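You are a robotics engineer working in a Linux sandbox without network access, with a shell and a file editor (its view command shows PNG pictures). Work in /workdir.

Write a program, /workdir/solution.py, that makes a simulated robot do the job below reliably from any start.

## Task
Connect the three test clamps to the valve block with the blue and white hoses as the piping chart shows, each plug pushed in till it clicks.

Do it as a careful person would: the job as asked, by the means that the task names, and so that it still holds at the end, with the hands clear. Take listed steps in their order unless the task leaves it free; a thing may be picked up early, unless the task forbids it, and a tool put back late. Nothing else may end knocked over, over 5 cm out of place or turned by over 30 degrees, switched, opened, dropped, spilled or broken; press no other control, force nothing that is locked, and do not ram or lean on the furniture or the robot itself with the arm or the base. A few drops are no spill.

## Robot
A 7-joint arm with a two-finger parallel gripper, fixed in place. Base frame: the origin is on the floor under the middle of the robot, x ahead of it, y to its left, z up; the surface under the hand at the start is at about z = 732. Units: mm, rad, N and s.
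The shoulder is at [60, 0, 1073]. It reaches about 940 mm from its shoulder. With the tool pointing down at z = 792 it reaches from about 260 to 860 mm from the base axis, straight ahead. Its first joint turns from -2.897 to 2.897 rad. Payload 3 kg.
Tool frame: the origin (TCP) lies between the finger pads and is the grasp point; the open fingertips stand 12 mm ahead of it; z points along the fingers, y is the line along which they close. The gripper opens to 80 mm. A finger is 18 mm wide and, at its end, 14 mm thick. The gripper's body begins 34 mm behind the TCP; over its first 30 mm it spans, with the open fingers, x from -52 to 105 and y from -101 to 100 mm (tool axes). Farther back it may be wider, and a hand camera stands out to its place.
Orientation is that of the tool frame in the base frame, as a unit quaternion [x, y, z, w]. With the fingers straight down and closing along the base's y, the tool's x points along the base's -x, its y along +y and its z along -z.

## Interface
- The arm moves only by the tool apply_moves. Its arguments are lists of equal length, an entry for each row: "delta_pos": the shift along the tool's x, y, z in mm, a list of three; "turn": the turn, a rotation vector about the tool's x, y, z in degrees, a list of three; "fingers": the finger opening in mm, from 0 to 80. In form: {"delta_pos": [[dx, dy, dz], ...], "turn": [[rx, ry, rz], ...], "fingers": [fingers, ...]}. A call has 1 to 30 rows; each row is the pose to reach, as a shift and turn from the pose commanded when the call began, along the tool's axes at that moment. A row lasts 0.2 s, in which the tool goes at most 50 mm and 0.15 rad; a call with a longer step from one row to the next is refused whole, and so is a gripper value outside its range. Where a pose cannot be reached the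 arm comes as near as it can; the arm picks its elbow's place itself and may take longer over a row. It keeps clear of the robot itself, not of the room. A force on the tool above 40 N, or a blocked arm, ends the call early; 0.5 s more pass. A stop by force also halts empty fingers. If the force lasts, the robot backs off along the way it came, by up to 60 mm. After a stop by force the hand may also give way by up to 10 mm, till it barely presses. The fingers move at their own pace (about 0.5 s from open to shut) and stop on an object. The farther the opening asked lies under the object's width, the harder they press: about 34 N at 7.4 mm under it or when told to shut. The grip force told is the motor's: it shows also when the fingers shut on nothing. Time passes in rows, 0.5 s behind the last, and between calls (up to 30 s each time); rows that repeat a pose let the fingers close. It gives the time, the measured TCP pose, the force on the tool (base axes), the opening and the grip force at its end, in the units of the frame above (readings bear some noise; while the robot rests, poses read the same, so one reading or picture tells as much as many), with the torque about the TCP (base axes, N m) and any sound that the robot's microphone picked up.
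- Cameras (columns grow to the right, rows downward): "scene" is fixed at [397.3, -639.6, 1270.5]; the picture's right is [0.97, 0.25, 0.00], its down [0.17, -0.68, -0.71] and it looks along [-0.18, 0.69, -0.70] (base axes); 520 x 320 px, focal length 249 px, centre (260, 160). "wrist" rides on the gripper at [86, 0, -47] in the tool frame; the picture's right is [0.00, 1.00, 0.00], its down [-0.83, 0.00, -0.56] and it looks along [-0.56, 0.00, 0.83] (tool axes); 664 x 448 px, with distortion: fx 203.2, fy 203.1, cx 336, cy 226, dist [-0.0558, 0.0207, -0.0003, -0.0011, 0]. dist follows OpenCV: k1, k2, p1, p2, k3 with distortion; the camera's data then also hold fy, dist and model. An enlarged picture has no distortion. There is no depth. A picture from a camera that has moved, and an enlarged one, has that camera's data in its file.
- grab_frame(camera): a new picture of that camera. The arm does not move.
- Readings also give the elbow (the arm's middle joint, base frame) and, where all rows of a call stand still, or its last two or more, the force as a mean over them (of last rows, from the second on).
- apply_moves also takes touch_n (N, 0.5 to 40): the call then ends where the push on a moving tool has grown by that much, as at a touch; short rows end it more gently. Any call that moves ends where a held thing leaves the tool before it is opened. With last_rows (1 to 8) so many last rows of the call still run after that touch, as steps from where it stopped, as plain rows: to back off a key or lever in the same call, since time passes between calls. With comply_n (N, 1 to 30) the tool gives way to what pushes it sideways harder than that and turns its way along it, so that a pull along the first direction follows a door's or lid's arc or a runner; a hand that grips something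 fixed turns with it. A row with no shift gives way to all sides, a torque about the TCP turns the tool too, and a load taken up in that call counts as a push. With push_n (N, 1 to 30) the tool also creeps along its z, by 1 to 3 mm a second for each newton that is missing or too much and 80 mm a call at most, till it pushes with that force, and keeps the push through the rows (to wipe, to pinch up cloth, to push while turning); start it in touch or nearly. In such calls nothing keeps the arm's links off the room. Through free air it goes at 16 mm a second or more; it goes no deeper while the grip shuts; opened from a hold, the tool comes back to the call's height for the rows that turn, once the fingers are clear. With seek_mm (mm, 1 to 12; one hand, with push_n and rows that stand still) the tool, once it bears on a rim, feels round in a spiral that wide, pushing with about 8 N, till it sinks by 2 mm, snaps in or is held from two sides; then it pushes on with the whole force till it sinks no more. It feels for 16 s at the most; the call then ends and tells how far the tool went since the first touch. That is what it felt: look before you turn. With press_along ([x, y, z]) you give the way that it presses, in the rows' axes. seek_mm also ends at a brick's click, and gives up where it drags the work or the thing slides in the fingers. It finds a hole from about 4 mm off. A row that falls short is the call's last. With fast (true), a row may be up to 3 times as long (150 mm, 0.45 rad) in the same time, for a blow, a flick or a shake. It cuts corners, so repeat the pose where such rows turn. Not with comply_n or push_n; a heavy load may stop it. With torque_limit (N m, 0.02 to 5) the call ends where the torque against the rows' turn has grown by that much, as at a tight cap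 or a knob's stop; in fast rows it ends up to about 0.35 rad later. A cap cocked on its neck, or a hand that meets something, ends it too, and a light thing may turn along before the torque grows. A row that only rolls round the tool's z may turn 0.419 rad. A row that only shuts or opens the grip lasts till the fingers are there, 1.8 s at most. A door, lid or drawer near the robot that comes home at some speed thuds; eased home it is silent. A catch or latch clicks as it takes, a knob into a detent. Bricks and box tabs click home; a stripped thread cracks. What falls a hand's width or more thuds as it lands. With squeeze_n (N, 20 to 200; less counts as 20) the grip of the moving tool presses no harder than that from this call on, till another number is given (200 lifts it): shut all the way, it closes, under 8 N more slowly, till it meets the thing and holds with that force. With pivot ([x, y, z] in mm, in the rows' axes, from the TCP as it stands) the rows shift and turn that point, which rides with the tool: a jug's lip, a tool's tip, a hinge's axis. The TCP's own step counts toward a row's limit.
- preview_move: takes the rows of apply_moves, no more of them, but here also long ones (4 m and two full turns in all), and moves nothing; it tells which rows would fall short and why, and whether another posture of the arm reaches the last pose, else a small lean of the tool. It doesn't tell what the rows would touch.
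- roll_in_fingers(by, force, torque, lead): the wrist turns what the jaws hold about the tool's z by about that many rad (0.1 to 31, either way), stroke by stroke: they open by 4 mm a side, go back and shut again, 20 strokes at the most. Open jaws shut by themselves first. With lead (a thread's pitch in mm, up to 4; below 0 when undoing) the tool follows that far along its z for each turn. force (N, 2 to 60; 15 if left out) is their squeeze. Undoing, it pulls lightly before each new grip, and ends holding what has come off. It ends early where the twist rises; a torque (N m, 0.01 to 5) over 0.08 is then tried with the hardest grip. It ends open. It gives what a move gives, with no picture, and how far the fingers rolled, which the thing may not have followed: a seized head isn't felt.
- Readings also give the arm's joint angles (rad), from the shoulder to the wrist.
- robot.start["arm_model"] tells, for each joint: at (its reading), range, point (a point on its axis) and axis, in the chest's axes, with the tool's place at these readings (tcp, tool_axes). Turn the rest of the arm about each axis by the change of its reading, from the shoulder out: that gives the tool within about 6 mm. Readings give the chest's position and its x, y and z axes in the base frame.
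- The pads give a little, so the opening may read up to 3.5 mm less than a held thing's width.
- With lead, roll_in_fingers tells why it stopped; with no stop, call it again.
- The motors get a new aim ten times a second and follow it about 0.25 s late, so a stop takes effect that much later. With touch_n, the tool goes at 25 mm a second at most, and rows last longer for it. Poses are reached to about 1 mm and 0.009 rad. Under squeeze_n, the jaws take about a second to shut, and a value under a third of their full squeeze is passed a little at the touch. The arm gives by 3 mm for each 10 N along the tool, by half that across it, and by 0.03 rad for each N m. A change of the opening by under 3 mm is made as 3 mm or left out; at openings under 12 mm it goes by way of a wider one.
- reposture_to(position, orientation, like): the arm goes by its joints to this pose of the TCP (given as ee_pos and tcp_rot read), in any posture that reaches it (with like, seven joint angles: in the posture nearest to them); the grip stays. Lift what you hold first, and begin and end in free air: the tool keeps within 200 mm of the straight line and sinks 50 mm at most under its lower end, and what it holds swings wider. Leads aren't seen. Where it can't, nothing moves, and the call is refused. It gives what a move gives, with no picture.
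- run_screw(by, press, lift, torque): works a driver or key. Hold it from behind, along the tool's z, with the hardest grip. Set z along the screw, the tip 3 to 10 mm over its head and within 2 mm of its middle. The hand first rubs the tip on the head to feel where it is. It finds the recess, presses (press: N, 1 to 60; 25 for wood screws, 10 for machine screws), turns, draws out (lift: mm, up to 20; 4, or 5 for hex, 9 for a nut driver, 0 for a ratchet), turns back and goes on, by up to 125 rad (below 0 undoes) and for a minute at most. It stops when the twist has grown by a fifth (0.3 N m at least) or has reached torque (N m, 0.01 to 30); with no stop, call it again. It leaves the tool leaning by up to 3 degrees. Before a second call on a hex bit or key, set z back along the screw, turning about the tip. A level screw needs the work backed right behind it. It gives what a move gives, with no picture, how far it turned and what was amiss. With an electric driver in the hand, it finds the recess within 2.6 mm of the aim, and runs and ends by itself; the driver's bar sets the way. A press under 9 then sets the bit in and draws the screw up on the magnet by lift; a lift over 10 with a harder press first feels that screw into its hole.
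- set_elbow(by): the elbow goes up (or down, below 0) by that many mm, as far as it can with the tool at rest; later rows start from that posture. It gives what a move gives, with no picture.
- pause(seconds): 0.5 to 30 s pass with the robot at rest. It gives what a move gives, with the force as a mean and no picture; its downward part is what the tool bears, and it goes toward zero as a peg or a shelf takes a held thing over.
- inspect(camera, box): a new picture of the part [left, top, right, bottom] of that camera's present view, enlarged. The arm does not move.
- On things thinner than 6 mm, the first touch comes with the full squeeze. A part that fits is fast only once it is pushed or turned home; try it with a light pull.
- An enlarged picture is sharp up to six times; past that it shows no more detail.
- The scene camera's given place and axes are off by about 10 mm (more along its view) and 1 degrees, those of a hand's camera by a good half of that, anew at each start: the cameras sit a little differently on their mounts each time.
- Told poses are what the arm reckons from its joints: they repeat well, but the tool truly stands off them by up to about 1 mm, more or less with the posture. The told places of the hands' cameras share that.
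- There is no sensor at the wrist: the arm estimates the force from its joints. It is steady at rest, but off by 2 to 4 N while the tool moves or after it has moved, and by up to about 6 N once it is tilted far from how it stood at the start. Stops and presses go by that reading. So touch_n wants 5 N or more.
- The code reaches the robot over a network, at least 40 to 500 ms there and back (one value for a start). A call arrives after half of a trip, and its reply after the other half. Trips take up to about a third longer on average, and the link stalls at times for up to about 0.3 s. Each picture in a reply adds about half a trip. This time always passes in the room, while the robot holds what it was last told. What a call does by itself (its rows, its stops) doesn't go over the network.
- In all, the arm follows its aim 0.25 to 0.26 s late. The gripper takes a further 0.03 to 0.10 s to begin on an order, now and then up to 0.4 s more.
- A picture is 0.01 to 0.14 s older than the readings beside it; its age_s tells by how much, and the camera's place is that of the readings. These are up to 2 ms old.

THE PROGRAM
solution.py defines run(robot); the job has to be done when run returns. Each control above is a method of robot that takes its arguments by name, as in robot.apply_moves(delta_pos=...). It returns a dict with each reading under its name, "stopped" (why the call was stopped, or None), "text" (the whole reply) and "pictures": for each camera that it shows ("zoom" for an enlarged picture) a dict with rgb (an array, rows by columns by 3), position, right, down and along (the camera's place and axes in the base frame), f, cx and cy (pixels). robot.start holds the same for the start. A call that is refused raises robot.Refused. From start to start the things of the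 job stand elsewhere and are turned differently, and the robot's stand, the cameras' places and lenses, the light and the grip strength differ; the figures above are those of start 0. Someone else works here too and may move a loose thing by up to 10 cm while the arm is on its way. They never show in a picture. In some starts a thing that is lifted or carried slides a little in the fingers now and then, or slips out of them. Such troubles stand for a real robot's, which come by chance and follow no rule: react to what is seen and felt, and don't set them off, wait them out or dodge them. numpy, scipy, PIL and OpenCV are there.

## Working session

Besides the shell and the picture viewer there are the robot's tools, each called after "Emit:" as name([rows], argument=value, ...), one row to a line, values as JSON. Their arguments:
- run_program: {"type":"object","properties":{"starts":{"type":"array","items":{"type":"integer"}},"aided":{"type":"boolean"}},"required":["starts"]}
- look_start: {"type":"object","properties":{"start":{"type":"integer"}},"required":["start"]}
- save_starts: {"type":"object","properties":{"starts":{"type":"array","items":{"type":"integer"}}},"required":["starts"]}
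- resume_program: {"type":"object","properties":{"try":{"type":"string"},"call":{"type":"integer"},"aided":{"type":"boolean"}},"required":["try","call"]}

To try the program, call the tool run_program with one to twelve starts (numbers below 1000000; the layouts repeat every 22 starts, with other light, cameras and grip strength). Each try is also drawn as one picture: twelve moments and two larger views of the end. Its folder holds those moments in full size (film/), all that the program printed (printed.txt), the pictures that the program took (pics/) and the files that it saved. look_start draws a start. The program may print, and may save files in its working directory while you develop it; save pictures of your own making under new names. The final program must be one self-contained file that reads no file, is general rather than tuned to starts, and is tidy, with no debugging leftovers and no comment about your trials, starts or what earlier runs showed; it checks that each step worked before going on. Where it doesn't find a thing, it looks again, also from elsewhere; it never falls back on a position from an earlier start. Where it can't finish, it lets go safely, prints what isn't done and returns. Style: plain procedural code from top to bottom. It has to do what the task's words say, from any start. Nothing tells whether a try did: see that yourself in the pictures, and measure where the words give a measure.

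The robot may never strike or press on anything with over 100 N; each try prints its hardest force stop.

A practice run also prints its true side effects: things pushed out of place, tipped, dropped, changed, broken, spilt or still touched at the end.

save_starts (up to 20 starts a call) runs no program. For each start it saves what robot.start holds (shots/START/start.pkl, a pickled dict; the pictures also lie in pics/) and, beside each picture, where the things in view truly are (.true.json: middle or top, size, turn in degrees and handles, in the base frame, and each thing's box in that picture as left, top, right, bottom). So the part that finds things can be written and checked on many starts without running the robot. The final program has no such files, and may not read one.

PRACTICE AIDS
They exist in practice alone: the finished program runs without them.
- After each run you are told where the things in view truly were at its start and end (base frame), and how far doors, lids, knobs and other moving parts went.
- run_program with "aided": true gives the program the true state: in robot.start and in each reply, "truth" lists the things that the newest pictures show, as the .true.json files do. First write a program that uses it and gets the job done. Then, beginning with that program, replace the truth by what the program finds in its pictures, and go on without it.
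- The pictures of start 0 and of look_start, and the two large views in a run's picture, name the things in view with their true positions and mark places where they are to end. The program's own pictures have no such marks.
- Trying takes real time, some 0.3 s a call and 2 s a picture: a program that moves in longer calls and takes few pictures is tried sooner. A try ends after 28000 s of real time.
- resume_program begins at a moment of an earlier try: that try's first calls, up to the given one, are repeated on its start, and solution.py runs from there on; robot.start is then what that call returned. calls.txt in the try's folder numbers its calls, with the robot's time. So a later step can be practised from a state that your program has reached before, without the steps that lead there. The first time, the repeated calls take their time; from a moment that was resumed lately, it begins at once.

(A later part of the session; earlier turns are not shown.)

```bash
cd /workdir; cat mk.sh; wc -l src/*.py; cat src/f_plan.py
```

```text
#!/bin/bash
# dev build
cd /workdir; cat src/a_base.py dev/dbg.py $(ls src/*.py | tail -n +2) "$@" > solution.py; python3 -m py_compile solution.py
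  156 src/a_base.py
   81 src/b_cam.py
   99 src/c_plate.py
   32 src/d_chart.py
  121 src/d_hose.py
   36 src/d_tip.py
   95 src/e_arm.py
  173 src/f_plan.py
  591 src/g_job.py
 1384 total


# ---------------------------------------------------------------- choosing ways

def swings(start, *places, end):
    """Ways from a pose by some places to another: turning round either side, with yaw and pitch early or late."""
    path = np.array([start[:3], *places, end[:3]])
    marks = np.cumsum(np.r_[0, np.linalg.norm(np.diff(path, axis=0), axis=1) + 1])
    shares = np.union1d(marks / marks[-1], np.linspace(0, 1, 7))
    track_of_tcp = [np.interp(shares, marks / marks[-1], column) for column in path.T]
    short = wrap(end[3] - start[3])
    return [list(np.column_stack(track_of_tcp + [start[3] + np.interp(shares, turning, (0, swing)),
                                                 np.interp(shares, tilting, (start[4], end[4])), start[5] * (1 - shares)]))
            for swing in (short, short - np.copysign(360, short)) if abs(swing) < 330
            for turning in ((0, 1), (0, 1 / 2), (1 / 3, 1))
            for tilting in ((0, 1), (0, 1 / 3), (1 / 3, 2 / 3), (2 / 3, 1))]


def best_way(ways, opening, extra=0.0):
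    """The way that the arm follows most easily and clear of everything, or None."""
    if not ways:
        return None
    rows, postures, miss = rehearse([[now.pose, *way] for way in ways], now.joints)
    margin = np.minimum(postures - world.arm.low, world.arm.high - postures).min(2)
    steps = np.abs(np.diff(postures, axis=1)).max(2)
    costs = extra + steps.sum(1) + 20 * ramp(steps.max(1), 0.4, 1.0) + 8 * ramp(margin[:, -1], 0.3, 0) + 4 * ramp(margin.min(1), 0.2, 0)
    costs += 10 * ramp(np.abs(postures[..., 2]).max(1), 0.8, 1.6)
    for k in np.argsort(costs):
        if miss[k] > 0.025 or postures[k, :, 3].min() < min(0.55, now.joints[3] - 0.05):
            continue
        room = hand_room(rows[k], opening)
        if room[2:].min() > min(2.0, room[0] - 1) and room[-1] > 2 and arm_room(postures[k]).min() > 0:
            log("way", k, "of", len(ways), "cost %.1f" % costs[k], "step %.2f" % steps[k].max(), "margin %.2f" % margin[k].min(), "ends", postures[k, -1])  #DBG
            return ways[k]
    log("no way", "miss", miss.min(), [(round(hand_room(rows[k], opening).min()), round(arm_room(postures[k]).min()), postures[k, :, 3].min().round(2)) for k in np.flatnonzero(miss < 0.025)[:5]])  #DBG
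    return None


def over(place, height):
    return np.r_[place[:2], world.plate[2] + height]


def in_reach(place):
    """A place to pass through, drawn in towards the robot where the arm would be stretched."""
    limit = np.interp(place[2] - world.plate[2], (150, 280, 450, 600), (800, 740, 670, 560))
    return np.r_[place[:2] * min(1.0, limit / np.linalg.norm(place[:2])), place[2]]


def ways_to(pose, height=270.0):
    """Ways that rise, swing over at a height above the table and sink to a pose."""
    start, end = (np.r_[p[:2], max(p[2], world.plate[2] + min(height, 110.0)), p[3:]] for p in (now.pose, pose))
    tops = [p[:3] if p[2] > world.plate[2] + height - 5 else in_reach(over(p, height)) for p in (start, end)]
    return [way + [pose] for way in swings(start, *tops, end=end)]


def look_down_from(x, y, height):
    """Brings the camera over a spot of the plate's frame, or as near to that as the arm reaches, with the elbow up."""
    spot = placed(world.plate, (x, y, height))
    back = max(0.0, np.linalg.norm(spot[:2]) - 600)
    pose = viewing_pose(spot - back * heading(azimuth(spot)), world.plate[3] + 180, 22 - back / 8)
    way = best_way(ways_to(pose), now.opening)
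    if way:
        go(*way, rest=1)
    elif now.pose[2] < world.plate[2] + 380:    # going by its joints, the hand may dip into the hoses
        rise(400.0, np.r_[in_reach(over(now.pose, 400.0)), now.pose[3:]])
    if not way or not now.reply["stopped"] and abs(now.joints[2]) > 0.45:
        upright = np.r_[np.radians(azimuth(pose)), 0.3, 0, 1.5, 0, 1.5, np.radians(azimuth(pose) - world.plate[3])]
        note(now.robot.reposture_to(position=pose[:3].tolist(), orientation=Rotation.from_matrix(axes_of(pose)).as_quat().tolist(),
                                    like=track(upright[None], pose[:3], axes_of(pose), 12)[0][0].tolist()))
        now.pose = pose_of(now.position, now.axes)
        log("elbow", now.reply["clock"], now.joints, now.position - pose[:3], now.reply["stopped"])  #DBG
    if now.reply["stopped"]:
        raise Trouble("the hand was held up on its way")


def shrug(height):
    """A way that tips the hand back till the camera hangs down, lifts it so that a hose slides off, and rights it; or None."""
    ways, costs = [], []
    for pitch, lift, ahead in corners((-90, -80, -70), (0, 20, 40), (0, 50)):
        tipped = np.r_[now.pose[:3] + lift * UP - ahead * heading(now.pose[3]), now.pose[3], pitch, 0]
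        top = over(tipped, max(height, tipped[2] - world.plate[2]) + 60)
        ways.append([tipped, np.r_[top, tipped[3:]], np.r_[top, now.pose[3], -30, 0]])
        costs.append(pitch / 2 + lift / 8 + ahead / 12)
    return best_way(ways, now.opening, np.array(costs))


def rise(height, *way):
    """Lifts the hand out from among the hoses. Where one has caught on it, slackens it and draws the hand from under it."""
    way, tried = [now.pose, *way], []
    for _ in range(9):
        if way[-1][2] < world.plate[2] + height:
            way.append(np.r_[over(way[-1], height), way[-1][3:]])
        if go(*way, step=10.0, turn=4.0, touch_n=11):
            return
        taut = np.r_[note(now.robot.pause(seconds=0.5))["force"], now.reply["ft_torque"]]
        go(shifted(now.pose, 15 * unit(taut[:3])), rest=2)
        pull, twist = np.split(taut - np.r_[now.force, now.reply["ft_torque"]], 2)
        lever = 1000 * np.cross(pull, twist) / (pull @ pull)
        lever = (lever - pull * lever[2] / min(pull[2], -1.0)) * (1, 1, 0)
        back, side = heading(now.pose[3]), heading(now.pose[3] + 90)
        log("HOOKED", taut, pull, twist, lever @ back, lever @ side)  #DBG
        if np.linalg.norm(pull) < 2.5:
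            way = [now.pose]
        elif pull[2] > -0.4 * np.linalg.norm(pull):
            way = [shifted(now.pose, 25 * unit(pull) + 15 * UP)]
        elif abs(lever @ side) > max(70, lever @ back):
            way = [shifted(now.pose, -70 * unit(lever) + 10 * UP)]
        elif "ahead" not in tried and (lever @ back > 50 or now.pose[4] > -5):
            way, tried = [shifted(now.pose, -70 * back + 15 * UP)], ["ahead"]
        elif tried == ["ahead"] and (way := shrug(height)):
            log("SHRUG", way[0][4])  #DBG
            tried.append("shrug")
        else:
            way, tried = [np.r_[now.pose[:3] + 15 * back, now.pose[3], 5, 0], np.r_[now.pose[:3] + 45 * back + 20 * UP, now.pose[3], 15, 0]], []
    raise Trouble("the hand is caught in a hose")


def grip_pose(plug, skew=0.0):
    return np.r_[back_from_tip(plug, GRIP_BACK + abs(skew) / 20) + GRIP_ABOVE * UP, plug.yaw + skew, TILT, 0.0]


def before(pose, height):
    """The pose from which the camera sees the plug that a grip pose would take."""
    return shifted(pose, height * UP - 20 * heading(pose[3]))


def plugging_pose(port, yaw, depth, rock=0.0):
    """The pose in which the held plug stands upright, or rocked by some degrees, with its tip at a depth in a port."""
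    pose = np.array([0, 0, 0, yaw, TILT - 90.0 - now.lean + rock, 0])
    pose[:3] = placed(world.plate, PORTS[port]) - depth * UP - axes_of(pose) @ now.tip
    return pose


def failures_at(place):
    return sum(np.linalg.norm((place - spot)[:2]) < 15 for spot in world.shunned)


def approach_mark(port, yaw):
    """The place under which failures at a port with the hand at about a yaw are counted."""
    return placed(world.plate, PORTS[port]) + 40 * heading(yaw)


def roomy_yaws(port):
    """Yaws at which the hand has room at a port, with its camera clear of finished hoses; each with a cost."""
    sides = np.arange(160.0, 346.0, 5.0)
    poses = np.array([plugging_pose(port, world.plate[3] + side, NOSE + 1) for side in sides])
    room = hand_room(poses, OPEN)
    hoses = [np.linspace(PORTS[a], PORTS[b], 12) for a, b, _ in world.lines if {a, b} <= world.plugged]
    camera = seen_from(world.plate, poses[:, :3] + 110 * heading(poses[:, 3]))
    gaps = KDTree(np.vstack(hoses + [np.full((1, 3), 1e3)])[:, :2]).query(camera[:, :2])[0]
    costs = 8 * ramp(room, 8, 2) + 15 * ramp(gaps, 50, 15) + 2 * ramp(gaps, 80, 50) + np.abs(sides - 255) / 30
    costs += 2 * ramp(hand_room(poses - (0, 0, 0, 0, 6, 0), OPEN), 3, -2)
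    costs += [3 * failures_at(approach_mark(port, yaw)) for yaw in poses[:, 3]]
    chosen = []
    for k in np.argsort(costs):
        if room[k] > 2 and all(abs(sides[k] - sides[other]) > 12 for other in chosen):
            chosen.append(k)
    log("yaws", np.array([(sides[k], room[k], costs[k]) for k in chosen]).round(1).tolist())  #DBG
    return [(world.plate[3] + sides[k], costs[k]) for k in chosen]


def tethered_ways(anchor, end):
    """Ways for a held plug whose hose hangs from a port, with a cost for how far each winds the hose round the hand."""
    port = placed(world.plate, PORTS[anchor])
    first, last = (port + min(170, np.linalg.norm(out)) * unit(out) for out in ((p[:3] - port) * (1, 1, 0) for p in (now.pose, end)))
    ways, costs = [], []
    for places in ([first, last], *([first, port + 75 * heading(world.plate[3] + side), last] for side in (0, 180))):
        for way in swings(now.pose, *(over(place, 250.0) for place in places), end=end):
            rows = steps_along([now.pose, *way], 20.0, 20.0)
            winding = np.unwrap(wrap(azimuth(port - rows[:, :3]) - rows[:, 3] - 180), period=360)
            ways.append(way)
            costs.append(20 * ramp(np.abs(winding).max(), 95, 260) + 4 * ramp(abs(winding[-1]), 100, 160))
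    return ways, np.array(costs)
```

```bash
cd /workdir; cat src/e_arm.py; cat dev/t32.py; cat dev/resume.py
```

```text
# ---------------------------------------------------------------- the arm and what it must keep clear of

def learn_arm(start):
    model, chest = start["arm_model"], np.array(start["chest position"])
    axes = unit(model["axis"])
    world.arm = SimpleNamespace(
        at=np.array(model["at"]), low=np.array(model["range"])[:, 0], high=np.array(model["range"])[:, 1],
        points=np.array(model["point"]) + chest, axes=axes, cross=np.array([np.cross(np.eye(3), a) for a in axes]),
        tcp=np.array(model["tcp"]) + chest, tool=Rotation.from_matrix(np.array(model["tool_axes"]).T).as_matrix())


def forward(joints):
    """For many postures: the tool's place and axes, and each joint's place and axis."""
    arm = world.arm
    turn, shift = np.tile(np.eye(3), (len(joints), 1, 1)), np.zeros((len(joints), 3))
    points, axes = [], []
    for j in range(7):
        points.append(turn @ arm.points[j] + shift)
        axes.append(turn @ arm.axes[j])
        angle = (joints[:, j] - arm.at[j])[:, None, None]
        turn = turn @ (np.eye(3) + np.sin(angle) * arm.cross[j] + (1 - np.cos(angle)) * (arm.cross[j] @ arm.cross[j]))
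        shift = points[-1] - turn @ arm.points[j]
    return turn @ arm.tcp + shift, turn @ arm.tool, np.stack(points, 1), np.stack(axes, 1)


def track(joints, position, axes, rounds):
    """Follows tool poses by the least joint motion, as the robot does. Also gives the miss, in radians or 300 mm."""
    for _ in range(rounds):
        tcp, tool, points, joint_axes = forward(joints)
        miss = np.c_[(position - tcp) / 300, Rotation.from_matrix(axes @ tool.swapaxes(1, 2)).as_rotvec()]
        slope = np.concatenate([np.cross(joint_axes, tcp[:, None] - points) / 300, joint_axes], 2)
        change = (slope @ np.linalg.solve(slope.swapaxes(1, 2) @ slope + 1e-3 * np.eye(6), miss[..., None]))[..., 0]
        change *= np.minimum(1, 0.4 / np.abs(change).max(1, keepdims=True).clip(1e-9))
        joints = np.clip(joints + change, world.arm.low, world.arm.high)
    return joints, np.linalg.norm(miss, axis=1)


def hand_points(opening):
    """Points on the outside of the hand, in the tool's axes."""
    across = np.linspace(-101, 101, 15)
    return np.vstack([
        corners((-20, 0, 20), across, (-35,)), corners((-30, 30), across, (-60, -100)),
        corners((-52, -38), (-16, 0, 16), (-47, -65, -82)),
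        [(x, y, z) for x, z in ((97, -51), (111, -71), (78, -66), (55, -80)) for y in (-13, 0, 13)],
        corners((-9, 9), np.outer((-1, 1), opening / 2 + np.array([0, 14])).ravel(), (12, -6)),
        corners((-10, 10), (-opening / 2 - 24, opening / 2 + 24), (-28,))])


def plate_boxes():
    boxes = [((-165, -187, 0), (112, 187, 10)), ((39, -154, 0), (100, 154, 40)), ((87, -140, 0), (101, 140, 53))]
    boxes += [((-156, y - 44, 0), (-45, y + 44, 51)) for y in (-CLAMP_PITCH, 0, CLAMP_PITCH)]
    boxes += [(port * (1, 1, 0) - (9, 9, 0), port + (9, 9, 33 * (name in world.plugged))) for name, port in PORTS.items()]
    return np.array(boxes, float)


def room_at(points):
    """How far points are from the test plate and from the chart."""
    boxes, local = plate_boxes().astype(np.float32), seen_from(world.plate, points).astype(np.float32)
    room = np.full(local.shape[:-1], np.inf, np.float32)
    for low, high in boxes:
        beyond = np.maximum(low - local, local - high)
        room = np.minimum(room, np.linalg.norm(np.maximum(beyond, 0), axis=-1) + np.minimum(beyond.max(-1), 0))
    x, y, z = np.moveaxis(seen_from(world.chart, points), -1, 0)
    over_face, top = z * np.cos(CHART_SLOPE) - x * np.sin(CHART_SLOPE), on_chart(CHART_SIZE[0], 0.0)
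    return np.minimum(room, np.max([over_face, np.abs(y) - CHART_SIZE[1] / 2, z - top[2], x - top[0] - 60], 0) - 5)


def hand_room(poses, opening):
    """For many poses: how far the hand and the wrist's lower end stay from the test plate and the chart."""
    poses = np.asarray(poses, float)
    axes = axes_of(poses).swapaxes(1, 2)
    hand = poses[:, None, :3] + hand_points(opening) @ axes
    wrist = poses[:, None, :3] + corners((0,), (0,), (-135, -165, -195, -225)) @ axes
    return np.minimum(room_at(hand).min(1), room_at(wrist).min(1) - 50)


def arm_room(joints):
    points = forward(joints)[2]
    links = points[:, None, 4] + np.linspace(0, 1, 6)[:, None] * (points[:, 3] - points[:, 4])[:, None]
    return np.minimum(room_at(links), links[..., 2] - world.plate[2]).min(1) - 105


def rehearse(ways, joints):
    """Plays ways through on the arm model: the postures along each, and its worst miss."""
    rows = [steps_along(way, 45.0, 9.0) for way in ways]
    length = max(len(r) for r in rows)
    rows = np.array([np.r_[r, np.repeat(r[-1:], length - len(r), 0)] for r in rows])
    axes, postures, worst = axes_of(rows), [np.broadcast_to(joints, (len(ways), 7))], 0
    for k in range(length):
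        posture, miss = track(postures[-1], rows[:, k, :3], axes[:, k], 3)
        postures.append(posture)
        worst = np.maximum(worst, miss)
    return rows, np.stack(postures, 1), worst
exec(open('dev/fake.py').read()); g['VERBOSE']=False
import glob,re
for f in sorted(glob.glob('runs/038*/log.txt')+glob.glob('runs/041*/log.txt')):
    r=f.split('/')[1]; L=open(f).read().split('\n'); n=0
    for i,l in enumerate(L):
        if l.startswith('picture'): n=int(l.split()[1])
        if l.startswith('send'): s=l
        if l.startswith('elbow') and L[i-1].startswith('no way'):
            state(r,n); v=[np.array(x.split(),float) for x in re.findall(r'\[([^]]*)\]',s)[:4]]; now.pose,now.joints=v[0],v[3]
            out=unit(now.pose[:3]*(1,1,0)); C=corners((0,60,120),(0,-15,-30,-45),(0,))
            ways=[[now.pose,np.r_[in_reach(over(now.pose[:3]+d*out,400.)),now.pose[3],now.pose[4]+p,0]] for d,p,_ in C]
            rows,post,miss=rehearse(ways,now.joints)
            print(r[9:],' '.join('%4.2f%s'%(post[k,-1,5],'*' if miss[k]<.025 else ' ') for k in range(len(C))))
"""resume.py run picture 'code' -> solution.py that takes up that run's state; prints the call number"""
import sys,pickle,base64,os,subprocess,re,zlib
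run,n,code=sys.argv[1],int(sys.argv[2]),sys.argv[3]
v,w,pose,pos,axes,q=pickle.load(open(f'runs/{run}/v{n:03d}.pkl','rb')); w.pop('maps',None)
f=f'runs/{run}/n{n:03d}.pkl'; tip,opening=pickle.load(open(f,'rb')) if os.path.exists(f) else (None,29.)
lens=pickle.load(open(f'runs/{run}/v001.pkl','rb')); lv=lens[0]; shape=lv.pop('rgb').shape
lv['told_place'],lv['told_axes']=(lv['told_place']-lens[3])@lens[4],lens[4].T@lv['told_axes']
blob=base64.b64encode(pickle.dumps((w,pose,tip,opening,lv,shape))).decode()
open('/tmp/tail.py','w').write(f'''
_run=run
def run(robot):
    import base64
    w,pose,tip,opening,lv,shape=pickle.loads(base64.b64decode("{blob}"))
    vars(world).update(w); world.lens=SimpleNamespace(rgb=np.zeros(shape),**lv); world.maps={{}}
    now.robot,now.opening,now.heard,now.tip,now.pose=robot,opening,"",tip,pose
    now.lean=0.; now.popped=False; note(robot.pause(seconds=0.5)); now.pose=pose
'''+''.join('    '+l+'\n' for l in code.split('\n')))
subprocess.run(['./mk.sh','/tmp/tail.py'])
calls=[l for l in open(f'runs/{run}/calls.txt') if 'inspect' in l or 'grab_frame' in l]; print(calls[n-1])
```

```bash
cd /workdir; cat src/a_base.py; sed -n 1,300p src/g_job.py
```

```text
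"""Connects three test clamps to a valve block with six hoses, as the piping chart shows.

Lengths are in mm. A pose is [x, y, z, yaw, pitch, roll] with angles in degrees: with pitch and roll zero the
fingers point down and the hand camera stands out towards the yaw; a positive pitch swings the fingers that way too.
"""
from itertools import combinations
from types import SimpleNamespace

import cv2
import numpy as np
from scipy import ndimage
from scipy.optimize import least_squares, linear_sum_assignment
from scipy.spatial import KDTree
from scipy.spatial.transform import Rotation

UP = np.array([0.0, 0.0, 1.0])
TABLE_GUESS = 725.0

# The test plate in its own frame: x from the clamps to the valve block, y to the left, z above the table.
VALVE_PORTS = {name: np.array([67.0, y, 53.0]) for name, y in
               zip(("1A", "1B", "2A", "2B", "3A", "3B"), (124, 76, 24, -24, -76, -124))}
CLAMP_PORTS = {name: np.array([-67.0, y, 64.0]) for name, y in
               zip(("X OUT", "X IN", "Y OUT", "Y IN", "Z OUT", "Z IN"), (142, 94, 24, -24, -94, -142))}
PORTS = {**VALVE_PORTS, **CLAMP_PORTS}
CLAMP_LABEL, CLAMP_PITCH, HOLE_RADIUS = (-110.0, 0.0, 51.0), 118.0, 3.7

# The chart is an A3 sheet that leans back. Places on it are (up the sheet, to the left of its middle).
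CHART_SIZE, CHART_SLOPE = (300.0, 420.0), np.radians(60)
CHART_LABEL, CHART_PITCH = (32.3, 59.4), 97.2
CHART_VALVE_Y, CHART_CLAMP_Y = (162, 122.5, 79.6, 40, -3.2, -42.7), (176.3, 137, 79.4, 40, -18, -57.3)
CHART_LINE = (209.6, 185.0, 113.0, 89.0)    # a line's dot at the valve, its two bends and its dot at the clamp

# A plug, measured back from its tip: the brass nose, the hexagon, the round barrel and the collar end here.
NOSE, HEXAGON, BARREL, COLLAR = 13.0, 25.0, 40.0, 45.0
PLUG_RADIUS, HOSE_LENGTH, NOSE_SHOWN = 8.0, 365.0, 14.2

# A lying plug is taken by its barrel with the hand pitched by TILT, so that a quarter turn sets it upright.
GRIP_BACK, GRIP_ABOVE, TILT = 38.5, 8.3, 47.0
OPEN, WIDE = 29.0, 39.0
# In the tool's axes: the way a held plug points, its side, and the way from it to the hand camera.
PLUG_AXES = Rotation.from_euler("y", -TILT, degrees=True).as_matrix().T * [[1], [1], [-1]]

now = SimpleNamespace()      # the robot, its newest readings and what it was last told
world = SimpleNamespace()    # what has been found out about the scene


class Trouble(Exception):
    """A step did not work out."""


# ---------------------------------------------------------------- geometry

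def unit(v):
    v = np.asarray(v, float)
    return v / np.maximum(np.linalg.norm(v, axis=-1, keepdims=True), 1e-9)


def heading(degrees):
    a = np.radians(degrees)
    return np.stack([np.cos(a), np.sin(a), np.zeros_like(a)], -1)


def azimuth(v):
    return np.degrees(np.arctan2(v[..., 1], v[..., 0]))


def wrap(degrees):
    return (degrees + 180.0) % 360.0 - 180.0


def axes_of(poses):
    angles = np.asarray(poses, float)[..., [3, 5, 4]] + [0, 180, 0]
    turns = Rotation.from_euler("ZXY", angles.reshape(-1, 3), degrees=True)
    return turns.as_matrix().reshape(angles.shape + (3,))


def pose_of(position, axes):
    yaw, roll, pitch = Rotation.from_matrix(axes @ np.diag([1.0, -1.0, -1.0])).as_euler("ZXY", degrees=True)
    return np.r_[position, yaw, -pitch, roll]


def placed(frame, points):
    """Points of a frame (x, y, z, yaw) that stands on the table, in the base frame."""
    return np.asarray(points, float) @ Rotation.from_euler("z", frame[3], degrees=True).as_matrix().T + frame[:3]


def seen_from(frame, points):
    return (np.asarray(points, float) - frame[:3]) @ Rotation.from_euler("z", frame[3], degrees=True).as_matrix()


# ---------------------------------------------------------------- talking to the robot

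def hear(reply):
    sounds = str(reply.get("heard") or "")
    if sounds: log("heard", sounds)  #DBG
    now.heard += sounds
    now.popped |= "pop" in sounds


def note(reply):
    now.reply = reply
    now.position = np.array(reply["ee_pos"], float)
    now.axes = Rotation.from_quat(reply["tcp_rot"]).as_matrix()
    now.joints = np.array(reply["joint angles"], float)
    now.force = np.array(reply.get("mean force", reply["force"]), float)
    now.width = reply["gripper_width"]
    hear(reply)
    if reply["stopped"]:
        now.pose = pose_of(now.position, now.axes)
    return reply


def steps_along(way, step=40.0, turn=8.0):
    """Rows from the first pose of a way through the others, each yaw reached the short way round."""
    rows = []
    for a, b in zip(way, way[1:]):
        change = np.asarray(b, float) - a
        change[3] = wrap(change[3])
        count = int(np.ceil(max(np.linalg.norm(change[:3]) / step, np.linalg.norm(change[3:]) / turn, 1)))
        rows += [a + change * k / count for k in range(1, count + 1)]
    return np.array(rows)


def send(rows, **options):
    """Runs rows of poses; tells whether they ran to their end."""
    rows = np.asarray(rows, float)
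    for first in range(0, len(rows), 30):
        part = rows[first:first + 30]
        origin, axes = now.pose[:3], axes_of(now.pose)
        now.pose = part[-1].copy()
        reply = note(now.robot.apply_moves(
            delta_pos=((part[:, :3] - origin) @ axes).tolist(),
            turn=Rotation.from_matrix(axes.T @ axes_of(part)).as_rotvec(degrees=True).tolist(),
            fingers=[now.opening] * len(part), **options))
        log("send", len(part), "t", reply["clock"], "to", part[-1], "err", now.position - part[-1, :3], "F", now.force, "w", now.width, "q", now.joints, reply["stopped"] or "", reply.get("heard", ""))  #DBG
        if reply["stopped"]:
            return False
    return True


def go(*way, step=40.0, turn=8.0, rest=0, **options):
    rows = steps_along([now.pose, *way], step, turn)
    return send(np.r_[rows, np.repeat(rows[-1:], rest, 0)], **options)


def shifted(pose, by):
    return np.r_[pose[:3] + by, pose[3:]]


def set_fingers(opening):
    now.opening = opening
    return send([now.pose] * 3)


def open_fingers():
    return set_fingers(now.opening or max(OPEN, now.width + 10))


# ---------------------------------------------------------------- looking round

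def begin(robot):
    now.robot, now.opening, now.heard, now.popped, now.tip, now.lean = robot, OPEN, "", False, None, 0.0
    note(robot.start)
    now.pose = pose_of(now.position, now.axes)
    lens = camera_of(robot.start["pictures"]["wrist"])
    lens.told_place, lens.told_axes = (lens.told_place - now.position) @ now.axes, now.axes.T @ lens.told_axes
    world.lens, world.mount, world.maps = lens, np.zeros(6), {}
    world.plugged, world.shunned, world.loose, world.lines, world.laid = set(), [], [], [], {}
    learn_arm(robot.start)


def view_from(place, yaw, pitch):
    return viewing_pose(placed(world.plate, place), world.plate[3] + yaw, pitch)


def find_plate():
    for side in (25.0, 0.0, 50.0, -25.0, 75.0, -50.0):
        go(viewing_pose(440 * heading(side) + 1200 * UP, side + 180, 22), rest=1)
        world.plate = frame_from_labels(take_picture(), TABLE_GUESS, CLAMP_LABEL, CLAMP_PITCH)
        if world.plate is None:
            continue
        sightings = []
        for stand in (((30, 0, 360), 180, 50), ((-20, -90, 330), 260, 15), ((-120, 0, 330), 180, 8), ((-20, 90, 330), 100, 15)):
            go(view_from(*stand), rest=2)
            view = take_picture(placed(world.plate, corners((-90, 90), (-160, 160), (55,))))
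            found = ports_in(view, 22)
            if len(found) > 3:
                sightings.append((view, found))
                misfit = adjust(sightings)
        if len(sightings) > 2 and misfit < 1.0:
            return
    raise Trouble("the test plate was not found")


def read_chart():
    for stand in (((-20, 0, 380), 180, -25), ((0, 80, 420), 180, -15), ((0, -80, 420), 180, -15)):
        go(view_from(*stand), rest=2)
        view = take_picture(placed(world.plate, np.r_[corners((120,), (-300, 300), (0,)), corners((400,), (-330, 330), (270,))]))
        world.chart = frame_from_labels(view, world.plate[2], on_chart(*CHART_LABEL), CHART_PITCH)
        lines = None if world.chart is None else lines_on_chart(view)
        if lines:
            return lines
    raise Trouble("the chart could not be read")


def survey(side, attempt):
    """Maps the table on one side of the plate (1 is left) and finds the plugs on it with their hoses."""
    x, y = ((30, 270), (90, 330), (-30, 200))[attempt % 3]
    look_down_from(x, side * y, 480)
    view = take_picture(placed(world.plate, corners((-220, 340), (side * 50, side * 660), (0,))))
    warmth = np.log((view.rgb[..., 0] + 6.0) / (view.rgb[..., 2] + 6.0))
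    world.table_warmth = np.median(warmth[(warmth > 0.2) & (warmth < 0.9)])
    maps = world.maps[side] = colour_maps(view, placed(world.plate, (60, side * 350, PLUG_RADIUS)), (820, 820), 1.0)
    plugs = [plug for plug in plugs_in(maps) if room_at(back_from_tip(plug, HEXAGON) + 20 * UP) > 15]
    for plug in plugs:
        plug.line, plug.mate = trace_hose(maps, plug, plugs)
    maps.side, maps.plugs = side, [plug for plug in plugs if len(plug.line) > 12]
    for plug in maps.plugs:
        plug.covered = first_cover(maps, plug)
    for p in maps.plugs: log("  plug", p.colour, seen_from(world.plate, p.tip), "yaw %.0f score %.1f len %d" % (wrap(p.yaw - world.plate[3]), p.score, 5 * len(p.line)), p.mate is not None, p.covered)  #DBG
    return maps


def side_of(place):
    return 1 if seen_from(world.plate, place)[1] > 0 else -1


# ---------------------------------------------------------------- taking a plug

def clutter(maps, poses, opening, plug=None):
    """For many poses: the share of the fingertips that has something under it, plus 1 where the hand meets another plug."""
    poses = np.asarray(poses, float)
    across = np.outer((-1, 1), opening / 2 + np.array([-3, 2, 8, 14])).ravel()
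    tips = np.r_[corners((-9, -4, 2, 9), across, (12,)), corners((-9,), across, (4,))]
    hand = poses[:, None, :3] + np.r_[tips, hand_points(opening)] @ axes_of(poses).swapaxes(1, 2)
    others = [back_from_tip(other, np.arange(5.0, COLLAR, 5.0)) for other in maps.plugs if other is not plug]
    gaps = KDTree(np.vstack(others + [np.zeros((1, 3))])).query(hand)[0].min(1)
    return value_at(maps, "thing", hand[:, :len(tips)]).mean(1) + ramp(gaps, 15, 9)


def choose_grip(maps, plugs):
    """The plug that is easiest to take, how askew to take it, and the way to just before it; or None."""
    rated = []
    for plug in plugs:
        for skew in (0, -14, 14, -28, 28):
            pose, opening = grip_pose(plug, skew), OPEN + abs(skew) / 2.5
            room = hand_room([pose, shifted(pose, 25 * UP)], opening).min()
            crowd = clutter(maps, [pose], opening, plug)[0]
            log("  rate", seen_from(world.plate, plug.tip), skew, "room %.1f clutter %.2f" % (room, crowd), failures_at(plug.tip))  #DBG
            if room > 5 and crowd < 0.5 and failures_at(plug.tip) < 2:
                doubts = (plug.mate is None) + ramp(room, 15, 5) + 3 * ramp(plug.covered, 600, 0) + abs(skew) / 15
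                doubts += 2 * failures_at(plug.tip) - 4 * on_plate(plug.line).any()
                rated.append((10 * crowd + doubts - plug.score / 2, plug, skew))
    for _, plug, skew in sorted(rated, key=lambda entry: entry[0])[:6]:
        pose = grip_pose(plug, skew)
        way = best_way([way + [pose] for way in ways_to(before(pose, 55.0))], OPEN)
        if way:
            return plug, skew, way[:-1]
    return None


def look_closely(plug):
    """The plug as a picture from near by shows it, or None if it is not there."""
    middle = back_from_tip(plug, 28.0)
    maps = colour_maps(take_picture(middle + corners((-55, 55), (-55, 55), (0,))), middle, (130, 130), 3.0)
    alike = [p for p in plugs_in(maps) if p.colour == plug.colour and abs(wrap(p.yaw - plug.yaw)) < 40]
    gaps = [np.linalg.norm(back_from_tip(p, 28.0) - middle) for p in alike]
    if min(gaps, default=99) > 25:
        return None
    found = alike[np.argmin(gaps)]
    log("close", found.tip - plug.tip, found.yaw - plug.yaw, found.score)  #DBG
    return fit_plug(maps, found.tip, found.yaw, ((0.6, 2.0), (0.2, 0.7)))


def take_plug(plug, skew, way):
    """Takes a plug by its barrel. The hand may push its hose and so move it, hence the repeated looks."""
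    now.opening = OPEN + abs(skew) / 2.5
    world.shunned.append(plug.tip)
    if not go(*way, rest=1):
        raise Trouble("the hand met something on its way to a plug")
    for _ in range(3):
        seen, plug = plug, look_closely(plug)
        if plug is None or hand_room([grip_pose(plug, skew)], now.opening)[0] < 0:
            raise Trouble("the plug is not where it was seen")
        pose = grip_pose(plug, skew)
        if np.linalg.norm(pose[:3] - grip_pose(seen, skew)[:3]) < 5 and abs(wrap(plug.yaw - seen.yaw)) < 10:
            break
        go(before(pose, 35.0), rest=1)
    go(shifted(pose, 20 * UP))
    go(pose, step=7.0, touch_n=12)
    if now.position[2] > pose[2] + 9:
        raise Trouble("the fingers met something beside the plug")
    slide = (grip_pose(look_closely(plug) or plug, skew)[:3] - now.position) @ heading(plug.yaw)
    log("slide %.1f" % slide)  #DBG
    if 2 < abs(slide) < 15:
        go(shifted(now.pose, slide * heading(plug.yaw)), step=5.0, rest=1)
    set_fingers(0.0)
    if now.width < 12:
        raise Trouble("the fingers did not close on a plug")
    high = now.position[2] - pose[2]
    now.tip = np.array([GRIP_BACK, 0, -GRIP_ABOVE - high]) @ PLUG_AXES
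    log("took high %.1f width %.1f" % (high, now.width))  #DBG
    if not go(shifted(now.pose, 55 * UP), step=20.0):
        raise Trouble("the plug slipped out")
    if high > 4.5 or now.width > 18.5 or not plug_sits_well(False):
        raise Trouble("the plug was taken badly")


def plug_sits_well(upright):
    """Measures where the held plug's tip is and how the plug leans; tells whether it can be plugged in like that."""
    view = take_picture(now.position + (now.tip + corners((-22, 18), (-24, 24), (-22, 18))) @ now.axes.T)
    tip, clearness = tip_in(view, now.tip)
    lean = lean_in(view, tip)
    lean = 0.0 if lean is None else lean + (0 if upright else 6)
    out, aside, nearer = PLUG_AXES @ tip
    log("held %.1f %.1f %.1f (%.1f) lean %.1f clear %.2f width %.1f" % (out, aside, nearer, PLUG_AXES[2] @ now.tip, lean, clearness, now.width))  #DBG
    if clearness < 0.4 or not -7 < out - GRIP_BACK < (9 if upright else 5) or not -18 < lean < (16 if upright else 11):
        return False
    change = nearer - (0 if upright else 5) - PLUG_AXES[2] @ now.tip
    change -= np.clip(change * (0.45 if upright else 0.6), -2.5, 2.5)    # the camera judges distance only roughly
    now.tip = np.array([out, aside, PLUG_AXES[2] @ now.tip + change]) @ PLUG_AXES
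    now.lean = np.sign(lean) * max(abs(lean) - 2, 0)
    return True


def clear_spot(near, anchor):
    """A grip pose near a place, where a plug would lie on bare table with room for the hand, within its hose's reach."""
    maps = world.maps[side_of(near) if anchor is None else world.side]
    maps.taken = np.maximum(maps.thing, ~maps.shown)
    maps.busy = cv2.blur(maps.taken, (70, 70))
    spots = placed(world.plate, corners(np.arange(-130, 191, 10), maps.side * np.arange(260, 521, 10), (PLUG_RADIUS + GRIP_ABOVE,)))
    out = spots if anchor is None else spots - placed(world.plate, PORTS[anchor])
    poses = np.column_stack([spots, azimuth(out), np.tile((TILT, 0), (len(spots), 1))])
    along, across, _ = corners(np.arange(-20, 46, 5), np.arange(-12, 13, 4), (0,)).T[..., None]
    beds = spots[:, None] + along * heading(poses[:, 3])[:, None] + across * heading(poses[:, 3] + 90)[:, None]
    costs = 15 * value_at(maps, "taken", beds).mean(1) + 8 * clutter(maps, poses, OPEN) + 6 * value_at(maps, "busy", spots)
    costs += np.linalg.norm(spots - near, axis=1) / 500 + 3 * ramp(hand_room(poses, OPEN), 30, 5)
    costs += 2 * np.array([failures_at(spot + GRIP_BACK * heading(yaw)) for spot, yaw in zip(spots, poses[:, 3])])
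    costs += 3 * ramp(np.linalg.norm(spots[:, :2], axis=1), 760, 880)
    if anchor is None:
        costs += 3 * ramp(room_at(spots - 200 * heading(poses[:, 3])), 70, 0) + 3 * ramp(seen_from(world.plate, spots)[:, 0], 30, -60)
    else:
        costs += 8 * ramp(np.abs(np.linalg.norm(out[:, :2], axis=1) - 280), 35, 80)
    log("spot", seen_from(world.plate, spots[costs.argmin()]), costs.min())  #DBG
    return poses[costs.argmin()]


def laying_out(pose, yaw):
    """Poses that lower a hanging hose to the table along a yaw, so that it lies open, and end just over a pose."""
    return [np.r_[in_reach(pose[:3] + height * UP - back * heading(yaw)), pose[3:]] for back, height in ((170, 360), (150, 220), (0, 20))]


def move_aside(maps, plugs, anchor, high):
    """Pinches a hose from above whose plugs cannot be taken as they lie, and sets it down where there is room, if it can."""
    poses, costs, plug_yaws = [], [], []
    for plug in plugs:
        line = np.r_[back_from_tip(plug, np.array([27.0, 32.0, 37.0])), plug.line]
        for k in [1, *range(6, len(line) - 4 if anchor is None else 7, 3)]:
            along = azimuth(line[k - 1] - line[k + 1])
            skews, backwards = np.array([0, -20, 20, -40, 40] * 2), np.repeat((0, 1), 5)
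            pinches = [np.r_[over(line[k], 16.0 if k == 1 else 13.0), yaw, 0, 0] for yaw in along + skews + 180 * backwards]
            costs += list(6 * clutter(maps, pinches, WIDE, plug) + (k > 1) + k / 20 + np.abs(skews) / 30
                          + 3 * failures_at(line[k]) + 2 * backwards * (anchor is not None))
            poses, plug_yaws = poses + pinches, plug_yaws + [along] * len(pinches)
    costs += 20 * ramp(hand_room(poses, WIDE), 5, 2)
    spot = clear_spot(placed(world.plate, (40, maps.side * 350, 0)), anchor)
    for k in np.argsort(costs)[:10]:
        pinch, lift = poses[k], (70 if anchor is None else 35) * UP
        goal = np.r_[spot[:2], pinch[2] + 4, pinch[3] + wrap(spot[3] - plug_yaws[k]), 0, 0]
        carry = [shifted(pinch, lift), shifted(goal, lift), shifted(goal, 20 * UP)]
        if high:
            carry = [np.r_[in_reach(over(pinch, 360.0)), pinch[3:]], *laying_out(goal, spot[3])]
        way = best_way([way + [pinch, *carry] for way in ways_to(shifted(pinch, 25 * UP))], WIDE)
        if way:
            break
    else:
        return False
    log("aside", seen_from(world.plate, pinch[:3]), pinch[3] - world.plate[3], costs[k], "to", seen_from(world.plate, goal[:3]), high)  #DBG
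    world.shunned.append(pinch[:3])
    now.opening = WIDE
    if not go(*way[:-len(carry) - 1], rest=1):
        raise Trouble("the hand met something on its way to a hose")
    if not go(pinch, step=7.0, touch_n=7) or now.position[2] < world.plate[2] + 13.5:
        go(np.r_[now.pose[:2], now.position[2] + 1.5, now.pose[3:]])
    set_fingers(0.0)
    if now.width < 2:
        raise Trouble("the fingers did not close on a hose")
    if not go(*carry, step=25.0, rest=1, **({} if anchor is None else {"touch_n": 16})):
        if anchor is None or room_at(over(now.position, 20.0)) < 40:
            raise Trouble("the hose could not be moved aside")
        goal = np.r_[now.pose[:2] + 15 * unit(pinch[:2] - now.pose[:2]), goal[2], now.pose[3:]]
    go(goal, step=7.0, touch_n=7)
    world.laid = {anchor: goal[:3] + GRIP_BACK * heading(spot[3])}
    open_fingers()
    return go(shifted(now.pose, 60 * UP))


def unplug(port):
    """Takes a plug out of its port again, so that its hose can be laid out anew."""
    now.tip, now.lean, now.opening = np.array([GRIP_BACK, 0, -GRIP_ABOVE]) @ PLUG_AXES, 0.0, OPEN
    stubs = [placed(world.plate, PORTS[other] + height * UP) for other in world.plugged - {port} for height in (40, 50, 60, 70)]
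    stubs, ways, costs = KDTree(stubs + [np.zeros(3)]), [], []
    for yaw, cost in roomy_yaws(port):
        pose = plugging_pose(port, yaw, NOSE)
        swept = pose[:3] + (hand_points(OPEN) - corners((0,), (0,), np.arange(0, 70, 10))[:, None]) @ axes_of(pose).T
        found = [way + [pose] for way in ways_to(shifted(pose, -75 * axes_of(pose)[:, 2]))]
        ways, costs = ways + found, costs + [cost + 15 * ramp(stubs.query(swept)[0].min(), 20, 5)] * len(found)
    way = best_way(ways, OPEN, np.array(costs))
    tip, now.tip = now.tip, None
    if not way:
        raise Trouble("there is no way to the plug in port " + port)
    log("unplug", port, way[-1][3] - world.plate[3])  #DBG
    world.shunned.append(approach_mark(port, way[-1][3]))
    reached = go(*way[:-1], rest=1) and any(go(way[-1], step=10.0, touch_n=14) for _ in range(2))
    if not (reached and set_fingers(0.0) and 12 < now.width < 18.5):
        raise Trouble("the plug in port " + port + " could not be gripped")
    take_picture()  #DBG
    now.heard = ""
    go(shifted(now.pose, 30 * UP), step=3.0)
    if "pop" not in now.heard:
        now.popped = True
        raise Trouble("the plug did not come out of port " + port)
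    now.tip, now.popped = tip, False
    world.plugged.discard(port)
    if not go(np.r_[in_reach(over(now.pose, 400.0)), now.pose[3:]], step=10.0, touch_n=15):
        raise Trouble("the hose from port " + port + " could not be lifted out")
    if not plug_sits_well(True):
        raise Trouble("the plug does not sit well in the fingers")


def paired(plug):
    return plug.mate is not None and plug.mate.mate is plug


def free_end(maps, colour, anchor):
    """The free plug of the hose that hangs from the anchor port, in a list, or nothing where that is in doubt."""
    def doubt(plug):
        lay_there = any(np.linalg.norm(plug.tip - old.tip) < 25 and abs(wrap(plug.yaw - old.yaw)) < 35 for old in world.loose)
        return 2 * lay_there + 1.5 * paired(plug) + min(np.linalg.norm((plug.tip - world.laid[anchor])[:2]) / 100, 1.2)

    port = placed(world.plate, PORTS[anchor])
    plugs = [plug for plug in maps.plugs if plug.colour == colour and np.linalg.norm(plug.tip - port) < HOSE_LENGTH + COLLAR]
    if anchor not in world.laid:    # the plug has come out of its port and fallen where it may
        hanging = [line for line in lines_left() if line[2] == colour and not world.plugged.isdisjoint(line[:2])]
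        plugs = [plug for plug in plugs if not paired(plug)]
        return plugs if len(plugs) == len(hanging) == 1 and on_plate(plugs[0].line).any() else []
    plugs.sort(key=doubt)
    doubts = [doubt(plug) for plug in plugs] + [9, 9]
    log("doubts", np.array(doubts[:-2]))  #DBG
    return plugs[:1] if doubts[0] < min(2, doubts[1] - 0.6) else []


def take_free_end(colour, anchor):
    """Takes the free plug of the hose that hangs from the anchor port; tells whether it lay so that it could be taken."""
    for attempt in range(4):
        maps = survey(world.side, attempt)
```

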